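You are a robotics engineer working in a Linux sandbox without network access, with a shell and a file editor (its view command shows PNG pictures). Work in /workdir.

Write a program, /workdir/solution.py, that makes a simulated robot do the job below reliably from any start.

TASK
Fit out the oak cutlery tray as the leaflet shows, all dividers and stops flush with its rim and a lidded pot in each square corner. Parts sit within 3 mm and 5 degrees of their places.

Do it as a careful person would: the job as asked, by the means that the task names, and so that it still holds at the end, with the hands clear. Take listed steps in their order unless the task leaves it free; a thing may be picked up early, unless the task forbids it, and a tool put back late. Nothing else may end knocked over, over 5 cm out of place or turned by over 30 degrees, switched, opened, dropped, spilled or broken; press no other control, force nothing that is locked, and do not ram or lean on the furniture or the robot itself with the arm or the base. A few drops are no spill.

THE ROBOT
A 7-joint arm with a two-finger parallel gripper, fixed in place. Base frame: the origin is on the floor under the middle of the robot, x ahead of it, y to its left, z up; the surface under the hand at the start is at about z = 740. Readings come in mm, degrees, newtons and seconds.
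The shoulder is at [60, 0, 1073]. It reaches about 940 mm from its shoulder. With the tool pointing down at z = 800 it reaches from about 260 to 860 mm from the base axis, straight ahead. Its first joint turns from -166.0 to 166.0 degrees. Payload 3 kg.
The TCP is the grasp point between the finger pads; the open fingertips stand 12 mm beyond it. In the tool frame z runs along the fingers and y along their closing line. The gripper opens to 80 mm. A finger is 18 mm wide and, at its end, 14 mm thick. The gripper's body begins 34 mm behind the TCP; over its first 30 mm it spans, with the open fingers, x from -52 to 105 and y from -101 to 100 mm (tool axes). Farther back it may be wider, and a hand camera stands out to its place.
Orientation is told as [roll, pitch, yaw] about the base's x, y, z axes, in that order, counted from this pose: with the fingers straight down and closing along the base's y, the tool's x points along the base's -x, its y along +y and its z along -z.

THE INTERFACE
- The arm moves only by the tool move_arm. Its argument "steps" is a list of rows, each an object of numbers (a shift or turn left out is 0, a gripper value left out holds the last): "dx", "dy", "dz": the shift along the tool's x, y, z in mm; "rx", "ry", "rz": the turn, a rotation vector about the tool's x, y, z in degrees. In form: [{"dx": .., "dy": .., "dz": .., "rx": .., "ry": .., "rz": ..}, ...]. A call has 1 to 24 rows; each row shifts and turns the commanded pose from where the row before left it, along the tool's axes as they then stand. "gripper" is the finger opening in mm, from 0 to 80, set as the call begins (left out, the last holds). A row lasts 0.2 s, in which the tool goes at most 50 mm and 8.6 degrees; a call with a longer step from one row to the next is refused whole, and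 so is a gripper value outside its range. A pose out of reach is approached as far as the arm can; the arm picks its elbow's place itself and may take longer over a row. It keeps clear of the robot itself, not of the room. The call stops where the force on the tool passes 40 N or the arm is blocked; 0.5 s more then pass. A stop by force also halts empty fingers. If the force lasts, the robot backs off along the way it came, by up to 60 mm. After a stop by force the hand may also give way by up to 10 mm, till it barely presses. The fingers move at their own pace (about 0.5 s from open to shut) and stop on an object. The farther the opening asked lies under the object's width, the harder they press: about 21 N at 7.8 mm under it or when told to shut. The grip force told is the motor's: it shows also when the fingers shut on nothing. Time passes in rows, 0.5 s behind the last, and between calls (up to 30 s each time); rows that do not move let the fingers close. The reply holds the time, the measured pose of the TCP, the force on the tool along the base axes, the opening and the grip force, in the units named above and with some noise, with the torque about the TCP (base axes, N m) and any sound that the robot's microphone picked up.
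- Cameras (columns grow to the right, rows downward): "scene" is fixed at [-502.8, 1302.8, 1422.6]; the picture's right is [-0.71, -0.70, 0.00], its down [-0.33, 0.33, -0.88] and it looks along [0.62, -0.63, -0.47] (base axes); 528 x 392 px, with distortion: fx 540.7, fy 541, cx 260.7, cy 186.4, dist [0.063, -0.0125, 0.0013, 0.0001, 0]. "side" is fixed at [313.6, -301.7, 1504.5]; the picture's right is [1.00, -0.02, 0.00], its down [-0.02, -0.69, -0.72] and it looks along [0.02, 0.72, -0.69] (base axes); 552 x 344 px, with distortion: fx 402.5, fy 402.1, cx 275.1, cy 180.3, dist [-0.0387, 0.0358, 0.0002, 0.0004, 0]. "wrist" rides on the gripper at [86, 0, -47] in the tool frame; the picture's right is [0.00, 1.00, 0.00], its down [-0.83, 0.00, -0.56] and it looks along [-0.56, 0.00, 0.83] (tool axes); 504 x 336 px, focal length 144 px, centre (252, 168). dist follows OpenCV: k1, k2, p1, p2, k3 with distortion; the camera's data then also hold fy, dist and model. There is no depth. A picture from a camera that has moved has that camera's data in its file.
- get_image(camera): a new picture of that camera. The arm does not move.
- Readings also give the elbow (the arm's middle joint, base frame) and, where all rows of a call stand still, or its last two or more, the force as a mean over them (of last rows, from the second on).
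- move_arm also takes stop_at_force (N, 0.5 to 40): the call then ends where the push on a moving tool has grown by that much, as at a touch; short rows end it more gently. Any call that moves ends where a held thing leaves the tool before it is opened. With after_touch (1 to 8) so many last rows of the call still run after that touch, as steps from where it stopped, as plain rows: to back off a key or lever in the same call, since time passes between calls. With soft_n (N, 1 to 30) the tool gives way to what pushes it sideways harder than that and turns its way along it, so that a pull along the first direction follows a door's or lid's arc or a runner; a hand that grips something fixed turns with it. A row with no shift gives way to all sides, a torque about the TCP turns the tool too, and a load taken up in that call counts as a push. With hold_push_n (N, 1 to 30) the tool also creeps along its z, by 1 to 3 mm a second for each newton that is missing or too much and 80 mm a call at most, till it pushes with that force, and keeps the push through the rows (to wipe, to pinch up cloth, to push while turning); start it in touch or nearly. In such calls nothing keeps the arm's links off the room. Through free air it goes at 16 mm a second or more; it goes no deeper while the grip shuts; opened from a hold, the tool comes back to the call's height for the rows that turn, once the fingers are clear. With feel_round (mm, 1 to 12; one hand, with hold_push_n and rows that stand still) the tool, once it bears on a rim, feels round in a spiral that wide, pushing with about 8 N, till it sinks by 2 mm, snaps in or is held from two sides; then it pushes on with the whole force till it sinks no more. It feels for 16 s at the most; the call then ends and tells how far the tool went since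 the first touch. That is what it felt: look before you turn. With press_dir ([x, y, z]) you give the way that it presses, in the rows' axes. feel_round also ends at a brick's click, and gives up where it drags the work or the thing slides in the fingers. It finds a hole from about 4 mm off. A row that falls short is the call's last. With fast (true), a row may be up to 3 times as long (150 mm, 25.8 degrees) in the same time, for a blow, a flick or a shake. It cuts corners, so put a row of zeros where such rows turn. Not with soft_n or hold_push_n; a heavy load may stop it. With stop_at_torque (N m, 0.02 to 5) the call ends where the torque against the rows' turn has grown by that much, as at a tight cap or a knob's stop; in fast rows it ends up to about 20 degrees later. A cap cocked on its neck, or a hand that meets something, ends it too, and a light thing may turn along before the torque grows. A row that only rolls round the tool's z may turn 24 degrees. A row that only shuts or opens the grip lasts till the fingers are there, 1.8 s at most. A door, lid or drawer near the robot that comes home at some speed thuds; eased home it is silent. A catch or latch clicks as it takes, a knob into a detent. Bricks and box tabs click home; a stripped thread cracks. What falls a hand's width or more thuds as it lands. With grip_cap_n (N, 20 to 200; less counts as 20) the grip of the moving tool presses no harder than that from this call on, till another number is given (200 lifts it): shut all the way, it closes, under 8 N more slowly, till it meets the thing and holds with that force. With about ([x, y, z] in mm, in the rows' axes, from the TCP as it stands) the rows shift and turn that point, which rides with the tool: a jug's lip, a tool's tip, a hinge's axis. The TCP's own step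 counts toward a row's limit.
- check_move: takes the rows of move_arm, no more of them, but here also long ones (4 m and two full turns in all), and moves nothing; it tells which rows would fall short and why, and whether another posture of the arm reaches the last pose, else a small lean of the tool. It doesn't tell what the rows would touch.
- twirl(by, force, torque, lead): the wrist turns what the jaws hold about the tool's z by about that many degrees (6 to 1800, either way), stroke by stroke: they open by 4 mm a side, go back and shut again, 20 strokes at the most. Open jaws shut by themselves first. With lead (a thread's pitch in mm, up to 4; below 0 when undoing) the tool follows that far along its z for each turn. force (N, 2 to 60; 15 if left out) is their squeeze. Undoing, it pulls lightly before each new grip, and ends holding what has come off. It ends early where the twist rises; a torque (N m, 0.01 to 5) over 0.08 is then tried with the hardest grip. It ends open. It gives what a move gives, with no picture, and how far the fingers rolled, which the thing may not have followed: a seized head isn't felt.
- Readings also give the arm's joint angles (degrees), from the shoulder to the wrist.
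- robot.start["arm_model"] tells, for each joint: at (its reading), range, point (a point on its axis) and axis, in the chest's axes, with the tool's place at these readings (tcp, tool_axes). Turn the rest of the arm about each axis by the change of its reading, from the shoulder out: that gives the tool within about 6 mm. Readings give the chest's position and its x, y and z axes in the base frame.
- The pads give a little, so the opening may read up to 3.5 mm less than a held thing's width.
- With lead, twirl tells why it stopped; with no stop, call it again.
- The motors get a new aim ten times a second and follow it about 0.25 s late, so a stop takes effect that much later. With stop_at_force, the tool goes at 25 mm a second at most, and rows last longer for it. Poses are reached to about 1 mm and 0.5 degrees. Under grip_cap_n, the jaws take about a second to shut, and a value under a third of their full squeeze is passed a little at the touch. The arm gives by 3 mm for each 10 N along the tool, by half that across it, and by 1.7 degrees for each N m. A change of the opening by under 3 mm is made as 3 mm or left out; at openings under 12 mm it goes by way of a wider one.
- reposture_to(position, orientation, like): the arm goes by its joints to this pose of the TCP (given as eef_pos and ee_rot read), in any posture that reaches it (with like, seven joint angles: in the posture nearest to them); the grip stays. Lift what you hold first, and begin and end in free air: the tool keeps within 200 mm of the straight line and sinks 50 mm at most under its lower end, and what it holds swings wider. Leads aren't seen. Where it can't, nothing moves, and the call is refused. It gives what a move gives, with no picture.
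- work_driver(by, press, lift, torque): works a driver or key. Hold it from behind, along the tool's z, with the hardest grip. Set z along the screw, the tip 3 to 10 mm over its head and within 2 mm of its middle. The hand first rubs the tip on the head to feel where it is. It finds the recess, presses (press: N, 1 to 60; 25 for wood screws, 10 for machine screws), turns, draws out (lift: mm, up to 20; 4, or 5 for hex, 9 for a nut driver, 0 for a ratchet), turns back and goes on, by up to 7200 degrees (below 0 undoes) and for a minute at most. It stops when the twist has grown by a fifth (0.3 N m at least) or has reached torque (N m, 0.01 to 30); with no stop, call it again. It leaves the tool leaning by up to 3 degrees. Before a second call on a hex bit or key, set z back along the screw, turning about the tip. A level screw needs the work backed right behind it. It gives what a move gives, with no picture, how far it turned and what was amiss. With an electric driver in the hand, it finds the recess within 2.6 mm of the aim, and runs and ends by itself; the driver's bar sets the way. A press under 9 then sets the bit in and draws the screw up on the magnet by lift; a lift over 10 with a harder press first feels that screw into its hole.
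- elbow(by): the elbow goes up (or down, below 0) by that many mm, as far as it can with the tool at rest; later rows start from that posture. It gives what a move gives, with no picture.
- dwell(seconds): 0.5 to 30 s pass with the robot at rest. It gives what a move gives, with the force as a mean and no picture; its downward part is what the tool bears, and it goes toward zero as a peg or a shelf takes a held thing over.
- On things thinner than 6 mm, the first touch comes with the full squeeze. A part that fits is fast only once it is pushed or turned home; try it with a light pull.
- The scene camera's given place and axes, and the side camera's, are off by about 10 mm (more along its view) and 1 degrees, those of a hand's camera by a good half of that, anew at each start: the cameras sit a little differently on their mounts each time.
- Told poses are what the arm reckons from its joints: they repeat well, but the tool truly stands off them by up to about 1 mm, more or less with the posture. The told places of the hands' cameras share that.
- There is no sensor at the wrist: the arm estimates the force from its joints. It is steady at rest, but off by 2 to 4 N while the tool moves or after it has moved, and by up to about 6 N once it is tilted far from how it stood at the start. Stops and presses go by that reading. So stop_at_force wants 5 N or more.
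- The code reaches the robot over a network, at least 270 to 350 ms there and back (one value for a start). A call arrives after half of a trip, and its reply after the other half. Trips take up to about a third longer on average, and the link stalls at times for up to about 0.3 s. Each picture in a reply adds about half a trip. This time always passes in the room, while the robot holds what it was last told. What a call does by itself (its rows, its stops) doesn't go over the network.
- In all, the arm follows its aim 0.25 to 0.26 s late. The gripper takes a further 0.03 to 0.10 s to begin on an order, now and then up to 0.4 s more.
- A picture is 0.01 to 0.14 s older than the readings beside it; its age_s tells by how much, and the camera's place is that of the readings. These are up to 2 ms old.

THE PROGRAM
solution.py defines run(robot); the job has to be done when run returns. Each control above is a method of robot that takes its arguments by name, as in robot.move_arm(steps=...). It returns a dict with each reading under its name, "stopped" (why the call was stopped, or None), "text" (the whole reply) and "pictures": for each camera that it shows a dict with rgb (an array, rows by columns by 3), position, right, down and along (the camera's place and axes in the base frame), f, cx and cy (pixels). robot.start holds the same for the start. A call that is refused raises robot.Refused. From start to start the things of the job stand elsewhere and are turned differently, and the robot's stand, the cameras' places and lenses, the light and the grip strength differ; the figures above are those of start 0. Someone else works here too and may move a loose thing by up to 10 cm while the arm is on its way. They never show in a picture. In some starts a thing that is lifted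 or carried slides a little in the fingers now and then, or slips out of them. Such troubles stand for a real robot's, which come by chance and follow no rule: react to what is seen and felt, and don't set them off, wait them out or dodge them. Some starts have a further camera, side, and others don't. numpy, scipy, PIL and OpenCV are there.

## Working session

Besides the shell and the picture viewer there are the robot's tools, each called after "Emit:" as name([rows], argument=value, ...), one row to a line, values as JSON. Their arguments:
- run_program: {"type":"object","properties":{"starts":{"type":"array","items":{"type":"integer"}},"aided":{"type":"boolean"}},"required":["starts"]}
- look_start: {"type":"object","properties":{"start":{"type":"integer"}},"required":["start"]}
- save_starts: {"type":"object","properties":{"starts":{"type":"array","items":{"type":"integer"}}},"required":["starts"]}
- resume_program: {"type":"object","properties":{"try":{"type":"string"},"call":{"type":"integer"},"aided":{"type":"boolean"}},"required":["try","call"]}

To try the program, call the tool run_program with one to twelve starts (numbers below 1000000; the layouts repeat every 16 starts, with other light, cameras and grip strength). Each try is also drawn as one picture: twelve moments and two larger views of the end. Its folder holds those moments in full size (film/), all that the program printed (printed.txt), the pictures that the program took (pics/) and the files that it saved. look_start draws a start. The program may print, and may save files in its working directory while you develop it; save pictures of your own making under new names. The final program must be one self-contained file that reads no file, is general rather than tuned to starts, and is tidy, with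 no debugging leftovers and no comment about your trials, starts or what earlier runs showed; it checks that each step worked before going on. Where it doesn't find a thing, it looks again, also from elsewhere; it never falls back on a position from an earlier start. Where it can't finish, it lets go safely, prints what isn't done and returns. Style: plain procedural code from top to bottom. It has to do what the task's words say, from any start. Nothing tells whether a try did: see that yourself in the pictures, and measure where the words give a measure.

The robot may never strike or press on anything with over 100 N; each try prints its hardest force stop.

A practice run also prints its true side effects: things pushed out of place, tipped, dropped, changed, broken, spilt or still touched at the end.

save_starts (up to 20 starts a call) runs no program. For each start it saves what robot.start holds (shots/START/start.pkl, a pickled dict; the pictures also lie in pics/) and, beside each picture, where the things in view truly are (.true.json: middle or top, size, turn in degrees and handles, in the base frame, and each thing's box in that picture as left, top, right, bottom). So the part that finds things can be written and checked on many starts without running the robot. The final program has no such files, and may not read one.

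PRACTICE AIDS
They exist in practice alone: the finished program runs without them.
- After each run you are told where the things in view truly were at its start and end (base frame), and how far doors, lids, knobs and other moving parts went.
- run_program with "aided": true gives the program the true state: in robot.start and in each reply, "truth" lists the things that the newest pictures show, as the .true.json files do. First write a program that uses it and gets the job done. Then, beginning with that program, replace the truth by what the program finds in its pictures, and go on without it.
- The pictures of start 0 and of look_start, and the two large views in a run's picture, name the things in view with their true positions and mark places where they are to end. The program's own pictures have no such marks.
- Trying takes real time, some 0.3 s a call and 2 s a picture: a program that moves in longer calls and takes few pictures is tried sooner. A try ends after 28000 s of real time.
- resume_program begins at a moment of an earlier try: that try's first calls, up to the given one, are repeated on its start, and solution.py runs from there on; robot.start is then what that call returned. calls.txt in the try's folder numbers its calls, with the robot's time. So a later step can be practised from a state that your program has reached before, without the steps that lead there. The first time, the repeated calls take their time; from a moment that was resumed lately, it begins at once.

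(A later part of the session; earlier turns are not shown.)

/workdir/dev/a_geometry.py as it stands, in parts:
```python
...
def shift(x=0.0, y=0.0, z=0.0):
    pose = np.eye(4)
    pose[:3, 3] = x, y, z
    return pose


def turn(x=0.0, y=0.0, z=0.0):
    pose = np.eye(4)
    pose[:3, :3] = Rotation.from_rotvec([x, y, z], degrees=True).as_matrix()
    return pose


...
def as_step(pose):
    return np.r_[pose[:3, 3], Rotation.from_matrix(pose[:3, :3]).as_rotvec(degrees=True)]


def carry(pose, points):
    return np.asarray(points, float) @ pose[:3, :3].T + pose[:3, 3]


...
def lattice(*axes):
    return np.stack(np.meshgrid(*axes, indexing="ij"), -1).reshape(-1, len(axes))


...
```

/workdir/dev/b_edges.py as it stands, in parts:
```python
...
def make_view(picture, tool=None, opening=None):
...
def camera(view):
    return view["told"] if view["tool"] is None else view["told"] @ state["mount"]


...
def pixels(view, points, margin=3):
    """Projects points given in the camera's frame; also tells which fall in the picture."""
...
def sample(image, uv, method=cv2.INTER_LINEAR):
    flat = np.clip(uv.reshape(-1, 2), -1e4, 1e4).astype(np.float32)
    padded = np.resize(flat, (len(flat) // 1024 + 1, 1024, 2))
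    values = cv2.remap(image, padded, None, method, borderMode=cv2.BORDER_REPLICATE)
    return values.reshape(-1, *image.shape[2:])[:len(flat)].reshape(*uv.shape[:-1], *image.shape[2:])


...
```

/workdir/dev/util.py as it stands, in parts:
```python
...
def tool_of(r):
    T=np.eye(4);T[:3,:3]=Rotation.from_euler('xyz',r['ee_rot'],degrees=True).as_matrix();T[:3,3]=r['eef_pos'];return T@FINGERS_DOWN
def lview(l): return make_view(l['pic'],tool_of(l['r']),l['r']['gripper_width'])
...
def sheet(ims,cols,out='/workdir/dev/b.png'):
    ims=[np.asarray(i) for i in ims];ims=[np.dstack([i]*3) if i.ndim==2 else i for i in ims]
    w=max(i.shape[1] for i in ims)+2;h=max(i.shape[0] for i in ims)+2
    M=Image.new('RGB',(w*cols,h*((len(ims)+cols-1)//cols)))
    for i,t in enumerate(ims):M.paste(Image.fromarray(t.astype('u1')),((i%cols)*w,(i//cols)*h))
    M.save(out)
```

View /workdir/dev/b.png

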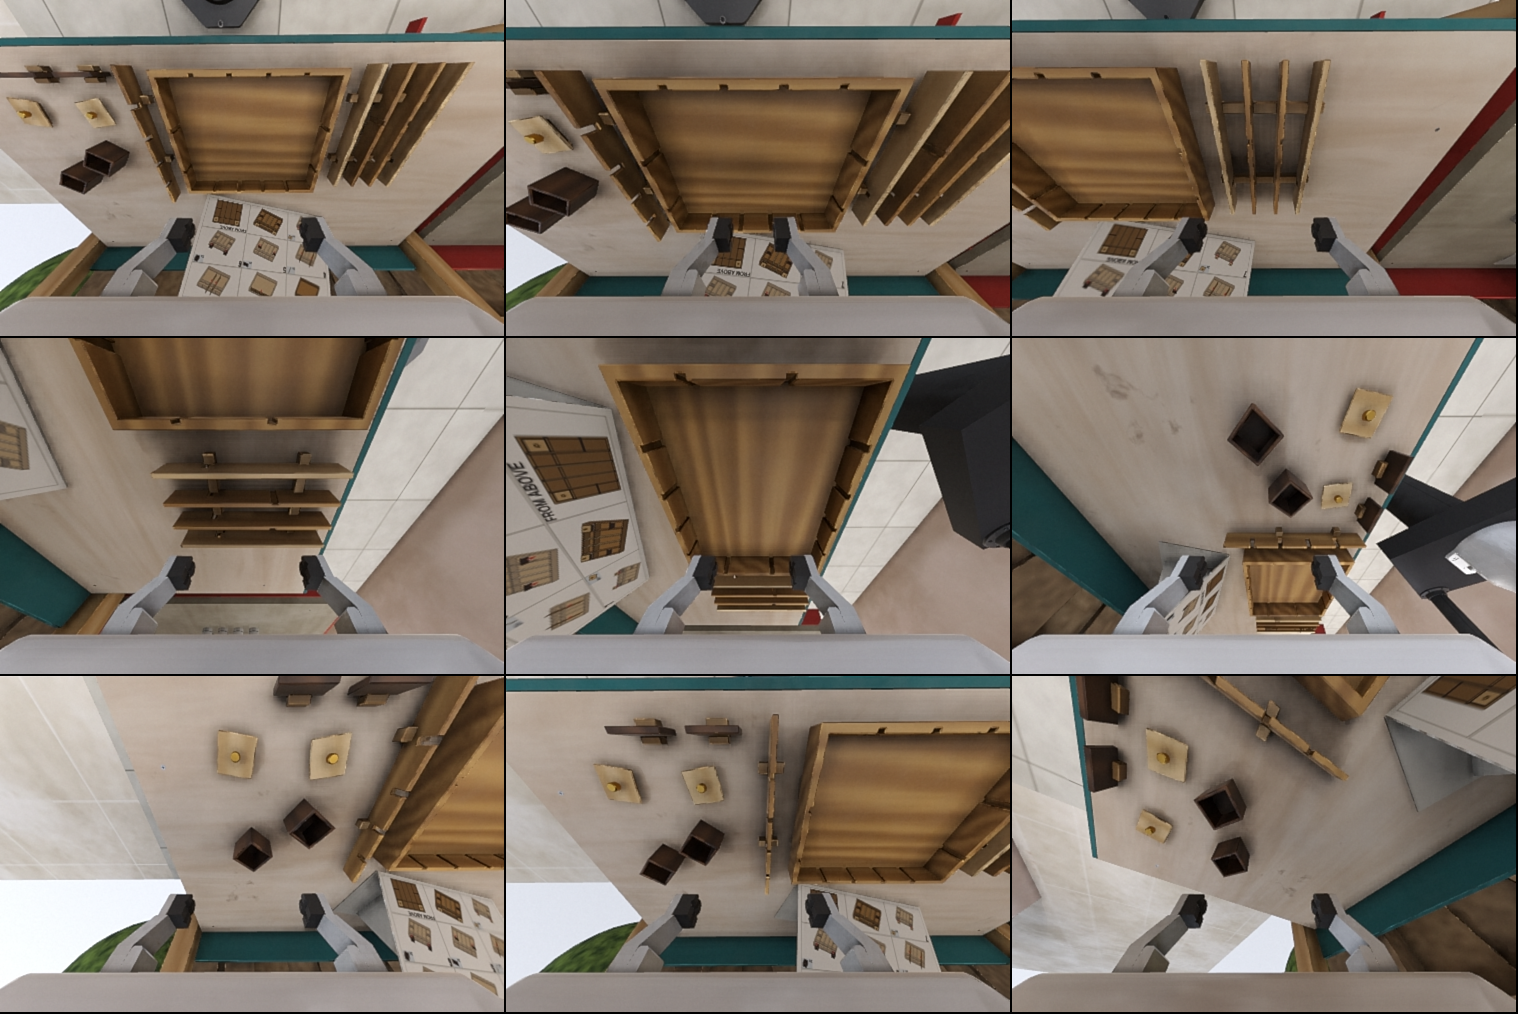

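Emit:
run_program(starts=[24,25,26,27,28,29,30,31], aided=true)

```text
start 24: the program ran to its end; ended at 39 s after 28 calls; force stops 0; side effects: none; picture: runs/009_start24/film.png
truly, at the start (base frame, mm): cross divider middle [492.0, 315.0, 766.0], turned 45.0 degrees; housed divider middle [87.0, 679.0, 766.0], turned -45.0 degrees; plain divider middle [153.0, 613.0, 766.0], turned -45.0 degrees; plain divider middle [54.0, 712.0, 766.0], turned -45.0 degrees; housed divider middle [120.0, 646.0, 766.0], turned -45.0 degrees; lane stop middle [438.0, 156.0, 766.0], turned -45.0 degrees; walnut pot middle [518.0, 218.0, 768.0], turned 48.0 degrees; pot lid middle [647.0, 109.0, 753.0], turned -119.0 degrees; lane stop middle [506.0, 88.0, 766.0], turned -45.0 degrees; walnut pot middle [737.0, 261.0, 768.0], turned -17.0 degrees; pot lid middle [552.0, 139.0, 753.0], turned -47.0 degrees; oak cutlery tray middle [322.0, 463.0, 765.0], turned -45.0 degrees
truly, at the end (base frame, mm): cross divider middle [492.0, 315.0, 766.0], turned 45.0 degrees; housed divider middle [87.0, 679.0, 766.0], turned -45.0 degrees; plain divider middle [153.0, 613.0, 766.0], turned -45.0 degrees; plain divider middle [54.0, 712.0, 766.0], turned -45.0 degrees; housed divider middle [120.0, 646.0, 766.0], turned -45.0 degrees; lane stop middle [438.0, 156.0, 766.0], turned -45.0 degrees; walnut pot middle [518.0, 218.0, 768.0], turned 48.0 degrees; pot lid middle [647.0, 109.0, 753.0], turned -119.0 degrees; lane stop middle [506.0, 88.0, 766.0], turned -45.0 degrees; walnut pot middle [737.0, 261.0, 768.0], turned -17.0 degrees; pot lid middle [552.0, 139.0, 753.0], turned -47.0 degrees; leaflet middle [558.0, 676.0, 873.0], turned -42.0 degrees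; oak cutlery tray middle [322.0, 463.0, 765.0], turned -45.0 degrees

start 25: the program ran to its end; ended at 42 s after 28 calls; force stops 0; side effects: none; picture: runs/009_start25/film.png
truly, at the start (base frame, mm): cross divider middle [492.0, 245.0, 766.0], turned 45.0 degrees; housed divider middle [87.0, 608.0, 766.0], turned -45.0 degrees; plain divider middle [153.0, 542.0, 766.0], turned -45.0 degrees; plain divider middle [54.0, 641.0, 766.0], turned -45.0 degrees; housed divider middle [120.0, 575.0, 766.0], turned -45.0 degrees; lane stop middle [438.0, 85.0, 766.0], turned -45.0 degrees; walnut pot middle [583.0, 176.0, 768.0], turned 177.0 degrees; pot lid middle [503.0, 127.0, 753.0], turned 123.0 degrees; lane stop middle [506.0, 18.0, 766.0], turned -45.0 degrees; walnut pot middle [612.0, -37.0, 768.0], turned 155.0 degrees; pot lid middle [624.0, 287.0, 753.0], turned 62.0 degrees; oak cutlery tray middle [322.0, 392.0, 765.0], turned -45.0 degrees
truly, at the end (base frame, mm): cross divider middle [492.0, 245.0, 766.0], turned 45.0 degrees; housed divider middle [87.0, 608.0, 766.0], turned -45.0 degrees; plain divider middle [153.0, 542.0, 766.0], turned -45.0 degrees; plain divider middle [54.0, 641.0, 766.0], turned -45.0 degrees; housed divider middle [120.0, 575.0, 766.0], turned -45.0 degrees; lane stop middle [438.0, 85.0, 766.0], turned -45.0 degrees; walnut pot middle [583.0, 176.0, 768.0], turned 177.0 degrees; pot lid middle [503.0, 127.0, 753.0], turned 123.0 degrees; lane stop middle [506.0, 18.0, 766.0], turned -45.0 degrees; walnut pot middle [612.0, -37.0, 768.0], turned 155.0 degrees; pot lid middle [624.0, 287.0, 753.0], turned 62.0 degrees; oak cutlery tray middle [322.0, 392.0, 765.0], turned -45.0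 degrees

start 26: the program ran to its end; ended at 44 s after 28 calls; force stops 0; side effects: none; picture: runs/009_start26/film.png
truly, at the start (base frame, mm): cross divider middle [521.0, -75.0, 766.0], turned 0.0 degrees; housed divider middle [492.0, 468.0, 766.0], turned -90.0 degrees; plain divider middle [492.0, 375.0, 766.0], turned -90.0 degrees; plain divider middle [492.0, 515.0, 766.0], turned -90.0 degrees; housed divider middle [492.0, 422.0, 766.0], turned -90.0 degrees; lane stop middle [370.0, -150.0, 766.0], turned -90.0 degrees; walnut pot middle [605.0, -186.0, 768.0], turned -141.0 degrees; pot lid middle [442.0, -157.0, 753.0], turned -18.0 degrees; lane stop middle [370.0, -245.0, 766.0], turned -90.0 degrees; walnut pot middle [428.0, -349.0, 768.0], turned 90.0 degrees; pot lid middle [586.0, -293.0, 753.0], turned 62.0 degrees; oak cutlery tray middle [505.0, 150.0, 765.0], turned -90.0 degrees
truly, at the end (base frame, mm): cross divider middle [521.0, -75.0, 766.0], turned 0.0 degrees; housed divider middle [492.0, 468.0, 766.0], turned -90.0 degrees; plain divider middle [492.0, 375.0, 766.0], turned -90.0 degrees; plain divider middle [492.0, 515.0, 766.0], turned -90.0 degrees; housed divider middle [492.0, 422.0, 766.0], turned -90.0 degrees; lane stop middle [370.0, -150.0, 766.0], turned -90.0 degrees; walnut pot middle [605.0, -186.0, 768.0], turned -141.0 degrees; pot lid middle [442.0, -157.0, 753.0], turned -18.0 degrees; lane stop middle [370.0, -245.0, 766.0], turned -90.0 degrees; walnut pot middle [428.0, -349.0, 768.0], turned 90.0 degrees; pot lid middle [586.0, -293.0, 753.0], turned 62.0 degrees; oak cutlery tray middle [505.0, 150.0, 765.0], turned -90.0 degrees; leaflet middle [839.0, 181.0, 873.0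], turned -93.0 degrees

start 27: the program ran to its end; ended at 41 s after 28 calls; force stops 0; side effects: none; picture: runs/009_start27/film.png
truly, at the start (base frame, mm): cross divider middle [571.0, -175.0, 766.0], turned 0.0 degrees; housed divider middle [542.0, 368.0, 766.0], turned -90.0 degrees; plain divider middle [542.0, 275.0, 766.0], turned -90.0 degrees; plain divider middle [542.0, 415.0, 766.0], turned -90.0 degrees; housed divider middle [542.0, 322.0, 766.0], turned -90.0 degrees; lane stop middle [420.0, -250.0, 766.0], turned -90.0 degrees; walnut pot middle [666.0, -251.0, 768.0], turned -108.0 degrees; pot lid middle [566.0, -260.0, 753.0], turned 111.0 degrees; lane stop middle [420.0, -345.0, 766.0], turned -90.0 degrees; walnut pot middle [567.0, -477.0, 768.0], turned -35.0 degrees; pot lid middle [678.0, -370.0, 753.0], turned -121.0 degrees; oak cutlery tray middle [555.0, 50.0, 765.0], turned -90.0 degrees; leaflet middle [887.0, 74.0, 873.0], turned -74.0 degrees
truly, at the end (base frame, mm): cross divider middle [571.0, -175.0, 766.0], turned 0.0 degrees; housed divider middle [542.0, 368.0, 766.0], turned -90.0 degrees; plain divider middle [542.0, 275.0, 766.0], turned -90.0 degrees; plain divider middle [542.0, 415.0, 766.0], turned -90.0 degrees; housed divider middle [542.0, 322.0, 766.0], turned -90.0 degrees; lane stop middle [420.0, -250.0, 766.0], turned -90.0 degrees; walnut pot middle [666.0, -251.0, 768.0], turned -108.0 degrees; pot lid middle [566.0, -260.0, 753.0], turned 111.0 degrees; lane stop middle [420.0, -345.0, 766.0], turned -90.0 degrees; walnut pot middle [567.0, -477.0, 768.0], turned -35.0 degrees; pot lid middle [678.0, -370.0, 753.0], turned -121.0 degrees; oak cutlery tray middle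 [555.0, 50.0, 765.0], turned -90.0 degrees; leaflet middle [887.0, 74.0, 873.0], turned -74.0 degrees

start 28: the program ran to its end; ended at 39 s after 28 calls; force stops 0; side effects: none; picture: runs/009_start28/film.png
truly, at the start (base frame, mm): cross divider middle [528.0, 421.0, 766.0], turned 45.0 degrees; housed divider middle [123.0, 785.0, 766.0], turned -45.0 degrees; plain divider middle [189.0, 719.0, 766.0], turned -45.0 degrees; plain divider middle [90.0, 818.0, 766.0], turned -45.0 degrees; housed divider middle [156.0, 752.0, 766.0], turned -45.0 degrees; lane stop middle [474.0, 262.0, 766.0], turned -45.0 degrees; walnut pot middle [633.0, 187.0, 768.0], turned 31.0 degrees; pot lid middle [634.0, 412.0, 753.0], turned 94.0 degrees; lane stop middle [541.0, 194.0, 766.0], turned -45.0 degrees; walnut pot middle [780.0, 314.0, 768.0], turned -60.0 degrees; pot lid middle [647.0, 293.0, 753.0], turned 155.0 degrees
truly, at the end (base frame, mm): cross divider middle [528.0, 421.0, 766.0], turned 45.0 degrees; housed divider middle [123.0, 785.0, 766.0], turned -45.0 degrees; plain divider middle [189.0, 719.0, 766.0], turned -45.0 degrees; plain divider middle [90.0, 818.0, 766.0], turned -45.0 degrees; housed divider middle [156.0, 752.0, 766.0], turned -45.0 degrees; lane stop middle [474.0, 262.0, 766.0], turned -45.0 degrees; walnut pot middle [633.0, 187.0, 768.0], turned 31.0 degrees; pot lid middle [634.0, 412.0, 753.0], turned 94.0 degrees; lane stop middle [541.0, 194.0, 766.0], turned -45.0 degrees; walnut pot middle [780.0, 314.0, 768.0], turned -60.0 degrees; pot lid middle [647.0, 293.0, 753.0], turned 155.0 degrees; oak cutlery tray middle [357.0, 569.0, 765.0], turned -45.0 degrees

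start 29: the program ran to its end; ended at 41 s after 28 calls; force stops 0; side effects: none; picture: runs/009_start29/film.png
truly, at the start (base frame, mm): cross divider middle [492.0, 315.0, 766.0], turned 45.0 degrees; housed divider middle [87.0, 679.0, 766.0], turned -45.0 degrees; plain divider middle [153.0, 613.0, 766.0], turned -45.0 degrees; plain divider middle [54.0, 712.0, 766.0], turned -45.0 degrees; housed divider middle [120.0, 646.0, 766.0], turned -45.0 degrees; lane stop middle [438.0, 156.0, 766.0], turned -45.0 degrees; walnut pot middle [575.0, 131.0, 768.0], turned -150.0 degrees; pot lid middle [486.0, 195.0, 753.0], turned 12.0 degrees; lane stop middle [506.0, 88.0, 766.0], turned -45.0 degrees; walnut pot middle [717.0, 195.0, 768.0], turned 157.0 degrees; pot lid middle [689.0, 455.0, 753.0], turned 52.0 degrees; oak cutlery tray middle [322.0, 463.0, 765.0], turned -45.0 degrees
truly, at the end (base frame, mm): cross divider middle [492.0, 315.0, 766.0], turned 45.0 degrees; housed divider middle [87.0, 679.0, 766.0], turned -45.0 degrees; plain divider middle [153.0, 613.0, 766.0], turned -45.0 degrees; plain divider middle [54.0, 712.0, 766.0], turned -45.0 degrees; housed divider middle [120.0, 646.0, 766.0], turned -45.0 degrees; lane stop middle [438.0, 156.0, 766.0], turned -45.0 degrees; walnut pot middle [575.0, 131.0, 768.0], turned -150.0 degrees; pot lid middle [486.0, 195.0, 753.0], turned 12.0 degrees; lane stop middle [506.0, 88.0, 766.0], turned -45.0 degrees; walnut pot middle [717.0, 195.0, 768.0], turned 157.0 degrees; pot lid middle [689.0, 455.0, 753.0], turned 52.0 degrees; oak cutlery tray middle [322.0, 463.0, 765.0], turned -45.0 degrees

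start 30: the program ran to its end; ended at 42 s after 28 calls; force stops 0; side effects: none; picture: runs/009_start30/film.png
truly, at the start (base frame, mm): cross divider middle [563.0, 386.0, 766.0], turned 45.0 degrees; housed divider middle [158.0, 750.0, 766.0], turned -45.0 degrees; plain divider middle [224.0, 684.0, 766.0], turned -45.0 degrees; plain divider middle [125.0, 783.0, 766.0], turned -45.0 degrees; housed divider middle [191.0, 717.0, 766.0], turned -45.0 degrees; lane stop middle [509.0, 226.0, 766.0], turned -45.0 degrees; walnut pot middle [682.0, 367.0, 768.0], turned 172.0 degrees; pot lid middle [574.0, 307.0, 753.0], turned -141.0 degrees; lane stop middle [576.0, 159.0, 766.0], turned -45.0 degrees; walnut pot middle [760.0, 164.0, 768.0], turned -127.0 degrees; pot lid middle [713.0, 236.0, 753.0], turned -55.0 degrees; oak cutlery tray middle [392.0, 534.0, 765.0], turned -45.0 degrees
truly, at the end (base frame, mm): cross divider middle [563.0, 386.0, 766.0], turned 45.0 degrees; housed divider middle [158.0, 750.0, 766.0], turned -45.0 degrees; plain divider middle [224.0, 684.0, 766.0], turned -45.0 degrees; plain divider middle [125.0, 783.0, 766.0], turned -45.0 degrees; housed divider middle [191.0, 717.0, 766.0], turned -45.0 degrees; lane stop middle [509.0, 226.0, 766.0], turned -45.0 degrees; walnut pot middle [682.0, 367.0, 768.0], turned 172.0 degrees; pot lid middle [574.0, 307.0, 753.0], turned -141.0 degrees; lane stop middle [576.0, 159.0, 766.0], turned -45.0 degrees; walnut pot middle [760.0, 164.0, 768.0], turned -127.0 degrees; pot lid middle [713.0, 236.0, 753.0], turned -55.0 degrees; oak cutlery tray middle [392.0, 534.0, 765.0], turned -45.0 degrees; leaflet middle [630.0, 776.0, 873.0], turned -37.0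 degrees

start 31: the program ran to its end; ended at 41 s after 28 calls; force stops 0; side effects: none; picture: runs/009_start31/film.png
truly, at the start (base frame, mm): cross divider middle [492.0, 315.0, 766.0], turned 45.0 degrees; housed divider middle [87.0, 679.0, 766.0], turned -45.0 degrees; plain divider middle [153.0, 613.0, 766.0], turned -45.0 degrees; plain divider middle [54.0, 712.0, 766.0], turned -45.0 degrees; housed divider middle [120.0, 646.0, 766.0], turned -45.0 degrees; lane stop middle [438.0, 156.0, 766.0], turned -45.0 degrees; walnut pot middle [757.0, 234.0, 768.0], turned -166.0 degrees; pot lid middle [677.0, 469.0, 753.0], turned 46.0 degrees; lane stop middle [506.0, 88.0, 766.0], turned -45.0 degrees; walnut pot middle [680.0, 182.0, 768.0], turned -116.0 degrees; pot lid middle [612.0, 74.0, 753.0], turned -71.0 degrees; oak cutlery tray middle [322.0, 463.0, 765.0], turned -45.0 degrees; leaflet middle [492.0, 705.0, 873.0], turned -54.0 degrees
truly, at the end (base frame, mm): cross divider middle [492.0, 315.0, 766.0], turned 45.0 degrees; housed divider middle [87.0, 679.0, 766.0], turned -45.0 degrees; plain divider middle [153.0, 613.0, 766.0], turned -45.0 degrees; plain divider middle [54.0, 712.0, 766.0], turned -45.0 degrees; housed divider middle [120.0, 646.0, 766.0], turned -45.0 degrees; lane stop middle [438.0, 156.0, 766.0], turned -45.0 degrees; walnut pot middle [757.0, 234.0, 768.0], turned -166.0 degrees; pot lid middle [677.0, 469.0, 753.0], turned 46.0 degrees; lane stop middle [506.0, 88.0, 766.0], turned -45.0 degrees; walnut pot middle [680.0, 182.0, 768.0], turned -116.0 degrees; pot lid middle [612.0, 74.0, 753.0], turned -71.0 degrees; oak cutlery tray middle [322.0, 463.0, 765.0], turned -45.0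 degrees; leaflet middle [492.0, 705.0, 873.0], turned -54.0 degrees
```

```bash
cd /workdir/dev; cat >> util.py <<'E'
def survey(i):
    return pickle.load(open(f'/workdir/runs/008_start{i}/log.pkl' if i<8 else f'/workdir/runs/009_start{i+16}/log.pkl','rb'))
E
cat > t.py <<'E'
from util import *
ims=[]
for i in range(16):
    L=survey(i); im=L[0]['r']['pictures']['wrist']['rgb']
    print(i,L[0]['r']['eef_pos'],L[0]['r']['ee_rot'],L[0]['T'][:2],L[0]['yaw'],list(L[0]['r']['pictures']))
    ims.append(cv2.resize(im,None,fx=.75,fy=.75,interpolation=cv2.INTER_AREA))
sheet(ims,4)
ims=[cv2.resize(survey(i)[8]['pic']['rgb'],None,fx=.75,fy=.75,interpolation=cv2.INTER_AREA) for i in range(16)]
sheet(ims,4,'/workdir/dev/a.png')
E
python3 t.py
```

```text
0 [57.2, 472.9, 1003.1] [0.0, 0.0, 0.0] [286.3  499.07] -45.0 ['scene', 'wrist', 'side']
1 [262.8, -311.5, 989.3] [0.0, 0.0, 0.0] [655.   50.4] -90.0 ['scene', 'wrist', 'side']
2 [87.7, 539.4, 1094.5] [-0.1, -0.2, 0.4] [357.3  569.07] -45.0 ['scene', 'wrist', 'side']
3 [376.6, 337.4, 1035.4] [0.0, 0.0, 0.0] [357.3  569.07] -45.0 ['scene', 'wrist', 'side']
4 [471.9, -30.6, 985.5] [0.0, 0.1, -0.1] [ 569.07 -427.3 ] -135.0 ['scene', 'wrist', 'side']
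5 [282.7, 444.3, 990.5] [0.0, 0.0, 0.0] [286.3  569.07] -45.0 ['scene', 'wrist', 'side']
6 [378.9, -303.4, 1074.4] [0.0, 0.0, 0.0] [655.  150.4] -90.0 ['scene', 'wrist', 'side']
7 [452.2, 300.9, 1087.6] [0.0, 0.0, 0.0] [286.3  499.07] -45.0 ['scene', 'wrist', 'side']
8 [169.9, 484.3, 1051.9] [0.0, 0.0, 0.0] [321.3  463.07] -45.0 ['scene', 'wrist', 'side']
9 [132.2, 415.8, 1002.3] [0.0, 0.0, 0.0] [321.3  393.07] -45.0 ['scene', 'wrist', 'side']
10 [434.0, -179.0, 1005.8] [0.0, 0.0, 0.0] [505.  150.4] -90.0 ['scene', 'wrist', 'side']
11 [552.0, -44.8, 1004.4] [0.0, 0.0, -0.1] [555.   50.4] -90.0 ['scene', 'wrist', 'side']
12 [458.2, 192.7, 1020.0] [0.0, 0.0, 0.0] [357.3  569.07] -45.0 ['scene', 'wrist', 'side']
13 [345.3, 347.1, 1082.8] [0.0, 0.0, 0.0] [321.3  463.07] -45.0 ['scene', 'wrist', 'side']
14 [437.3, 245.7, 1064.1] [0.0, 0.0, 0.0] [392.3  534.07] -45.0 ['scene', 'wrist', 'side']
15 [308.7, 362.9, 987.9] [0.0, 0.1, 0.0] [321.3  463.07] -45.0 ['scene', 'wrist', 'side']
```

View /workdir/dev/b.png

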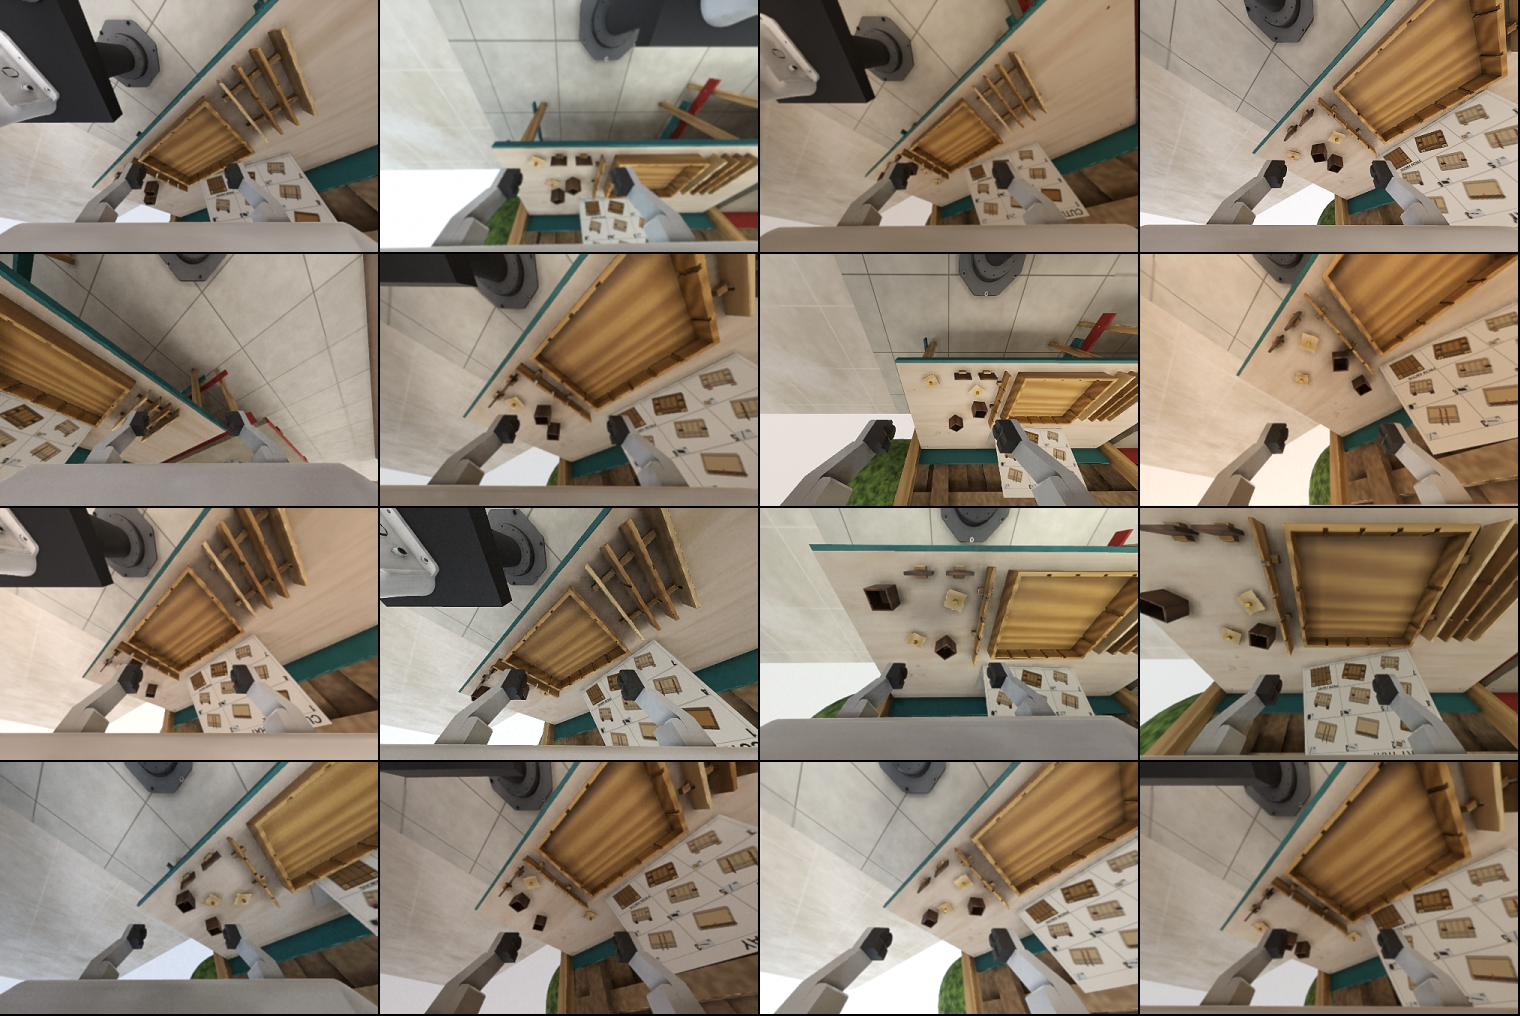

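View /workdir/dev/a.png

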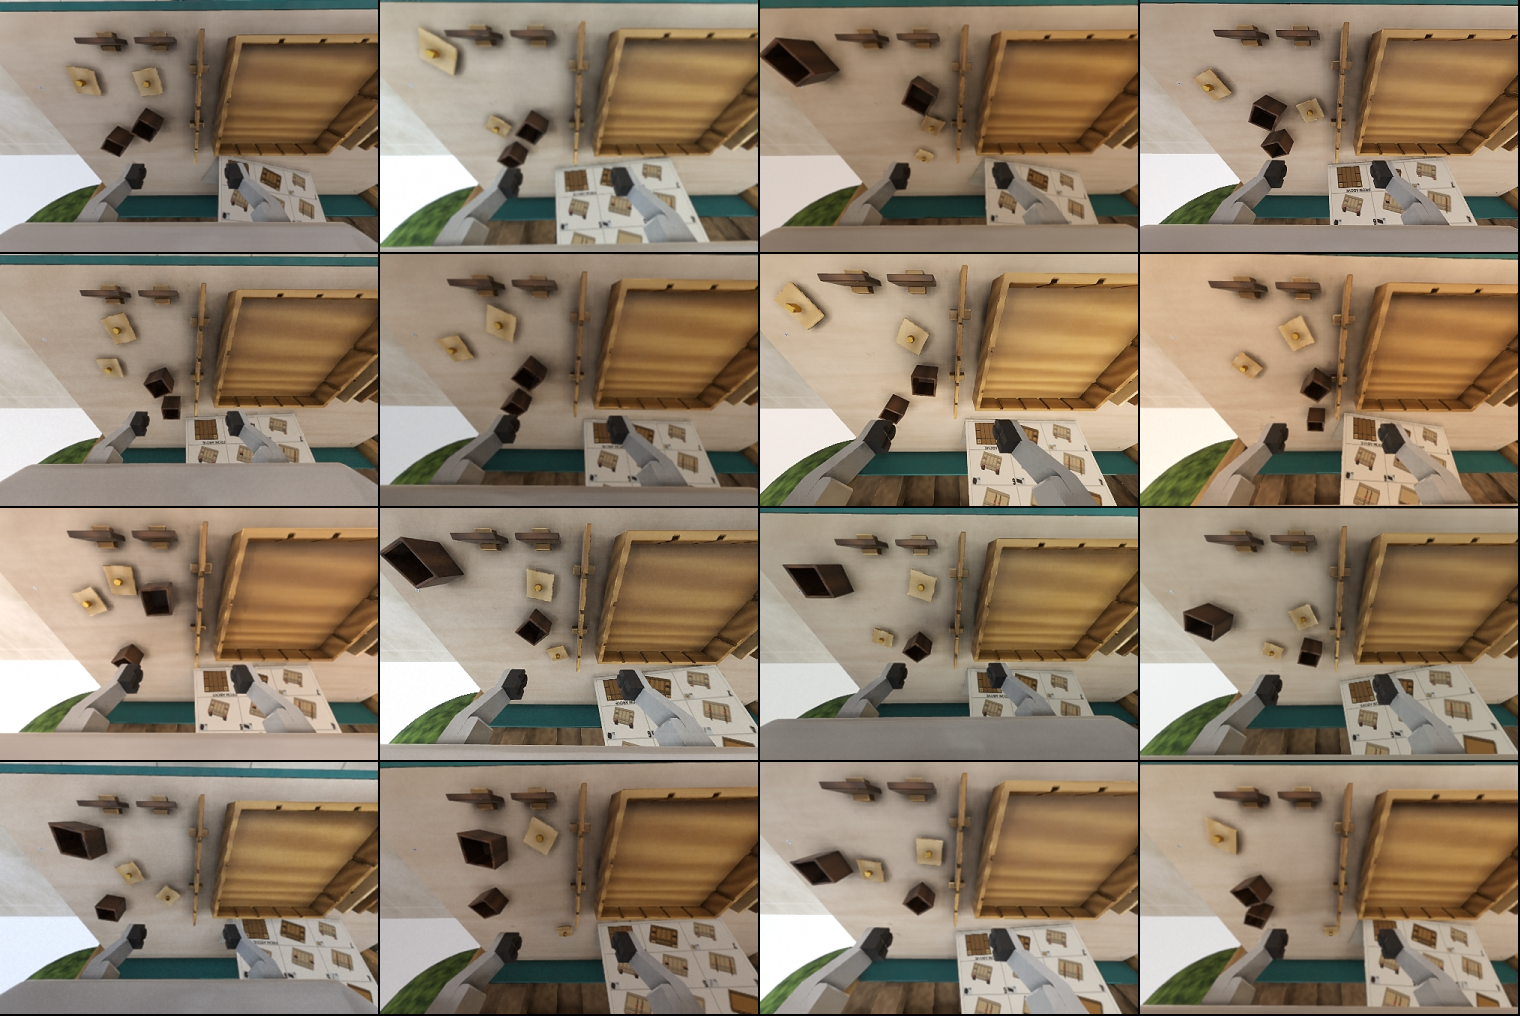

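```bash
cd /workdir/dev; cat > t.py <<'E'
from util import *
for i in range(16):
    L=survey(i); l=L[2]; v=lview(l)
    M=inv(v['tool'])@v['told']
    print(i,as_step(M),l['pic']['f'],l['pic']['cx'],l['pic']['cy'],l['pic']['rgb'].shape,l['pic'].get('dist'))
ims=[]
for i in (0,4,6,10):
    L=survey(i)
    for j in (1,5,2):
        v=lview(L[j]); 
        w=v['opening']/2
        uv,_=pixels(v,carry(inv(v['told'])@v['tool'],[[0,w+7,0]]))
        u,vv=uv[0].astype(int)
        im=L[j]['pic']['rgb'][vv-28:vv+28,u-28:u+28]
        im=(255*(im/255.)**.5).astype('u1')
        ims.append(cv2.resize(im,None,fx=6,fy=6,interpolation=cv2.INTER_CUBIC))
sheet(ims,4)
E
python3 t.py
```

```text
0 [ 85.85  -0.2  -46.95 -26.69 -26.7   87.14] 143.6 252.0 168.0 (336, 504, 3) None
1 [ 85.32  -0.08 -47.15 -26.79 -26.66  87.11] 143.6 252.0 168.0 (336, 504, 3) None
2 [ 85.48   0.35 -46.95 -26.8  -26.76  87.11] 143.6 252.0 168.0 (336, 504, 3) None
3 [ 85.64   0.   -46.75 -26.84 -26.77  87.16] 143.6 252.0 168.0 (336, 504, 3) None
4 [ 84.07  -0.06 -44.15 -26.88 -26.77  87.  ] 143.6 252.0 168.0 (336, 504, 3) None
5 [ 86.    -0.04 -46.95 -26.81 -26.77  87.01] 143.6 252.0 168.0 (336, 504, 3) None
6 [ 86.22   0.28 -47.15 -26.78 -26.83  87.1 ] 143.6 252.0 168.0 (336, 504, 3) None
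7 [ 85.77  -0.15 -47.2  -26.71 -26.8   87.11] 143.6 252.0 168.0 (336, 504, 3) None
8 [ 85.55  -0.14 -46.75 -26.83 -26.91  87.03] 143.6 252.0 168.0 (336, 504, 3) None
9 [ 86.19   0.02 -46.45 -26.86 -26.67  87.07] 143.6 252.0 168.0 (336, 504, 3) None
10 [ 85.7   -0.02 -46.8  -26.83 -26.86  87.13] 143.6 252.0 168.0 (336, 504, 3) None
11 [ 85.72  -0.2  -47.15 -26.8  -26.77  87.03] 143.6 252.0 168.0 (336, 504, 3) None
12 [ 84.92   0.24 -46.   -26.83 -26.92  87.03] 143.6 252.0 168.0 (336, 504, 3) None
13 [ 85.78   0.06 -46.65 -26.73 -26.75  87.18] 143.6 252.0 168.0 (336, 504, 3) None
14 [ 85.57   0.06 -47.25 -26.67 -26.76  87.12] 143.6 252.0 168.0 (336, 504, 3) None
15 [ 85.69  -0.22 -46.85 -26.83 -26.86  87.1 ] 143.6 252.0 168.0 (336, 504, 3) None
```

View /workdir/dev/b.png

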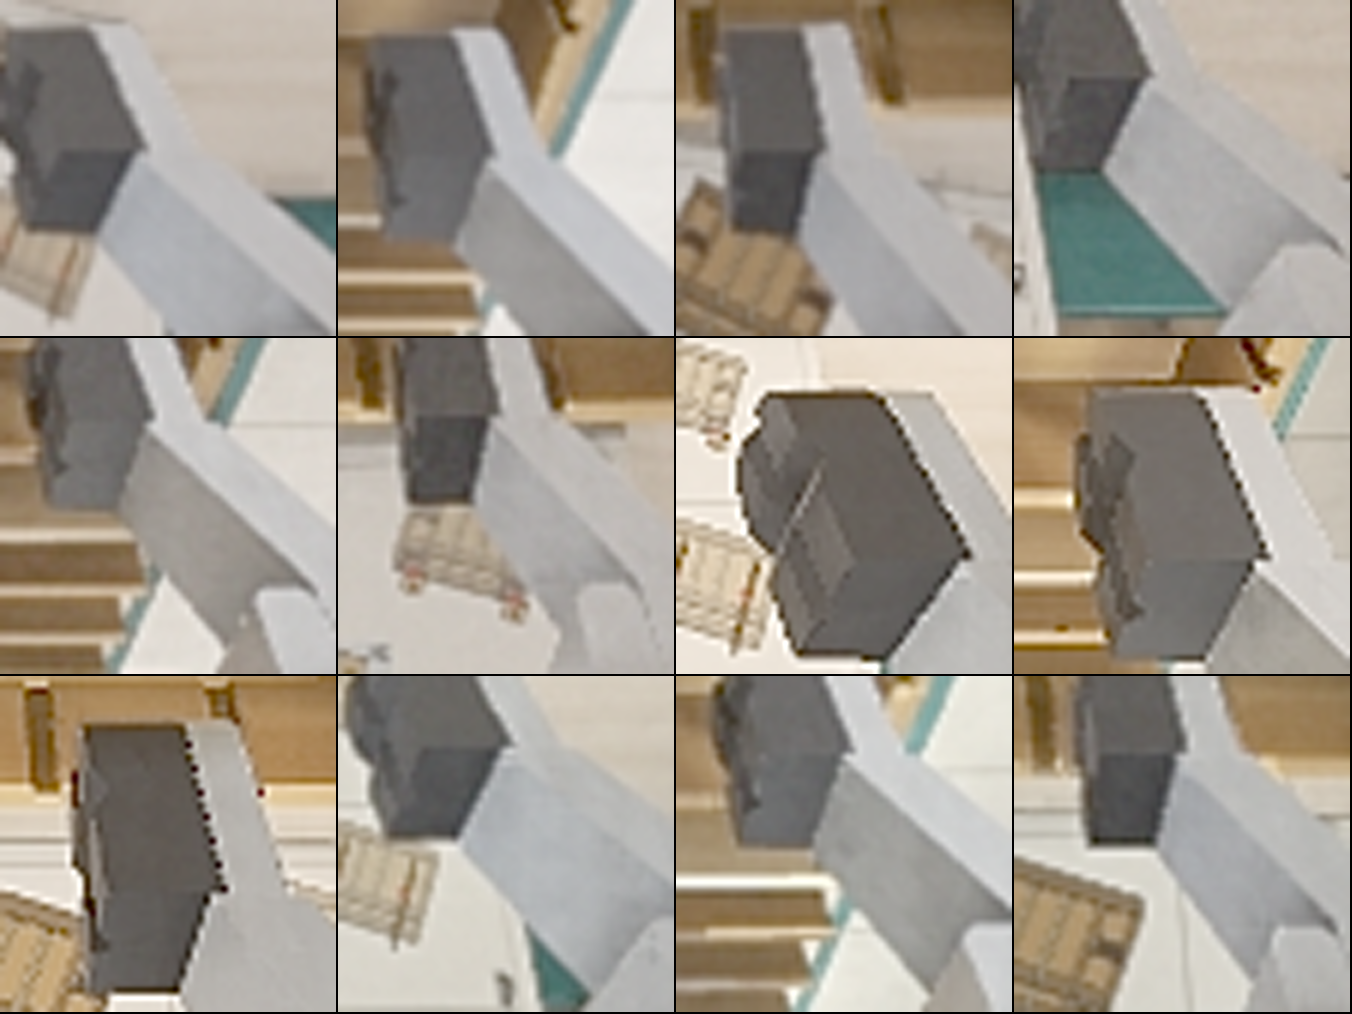

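```bash
cd /workdir/dev; cat > t.py <<'E'
from util import *
for i in range(4):
    r=survey(i)[0]['r']; v=make_view(r['pictures']['wrist'],tool_of(r),80); print(np.round(as_step(inv(v['tool'])@v['told']),3).tolist())
ims=[]
for i in (0,7,13):
    L=survey(i)
    for j in (3,7):
        v=lview(L[j]); T=shift(*L[0]['T'])@turn(z=L[0]['yaw'])
        pts=carry(T,np.c_[lattice(np.arange(-500,500,10),np.arange(-170,170,10)),np.zeros(3400)])
        pts=pts[np.abs(carry(inv(T),pts)[:,0])>190]
        uv,ok=pixels(v,carry(inv(camera(v)),pts))
        lg=np.log(v['rgb']+4); tab=np.median(sample(lg,uv[ok]),0); d=lg-tab
        warm=d[...,0]-d[...,2]; dark=-d[...,1]
        print(np.exp(tab))
        ims+= [v['rgb'],np.clip(warm*300+60,0,255),np.clip(dark*150+60,0,255)]
sheet([cv2.resize(np.float32(i),None,fx=.7,fy=.7,interpolation=cv2.INTER_AREA) for i in ims],3)
E
python3 t.py
```

```text
[85.7, -0.1, -47.2, -26.654, -26.736, 87.095]
[85.9, 0.0, -47.0, -26.778, -26.682, 87.091]
[85.737, 0.118, -47.0, -26.813, -26.759, 87.061]
[85.7, 0.0, -47.1, -26.771, -26.737, 87.111]
[121.96 100.96  82.02]
[137.58 119.81 104.02]
[144.13 109.71  70.71]
[172.97 141.36 109.71]
[128.84 102.45  76.31]
[146.38 126.58 107.11]
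```

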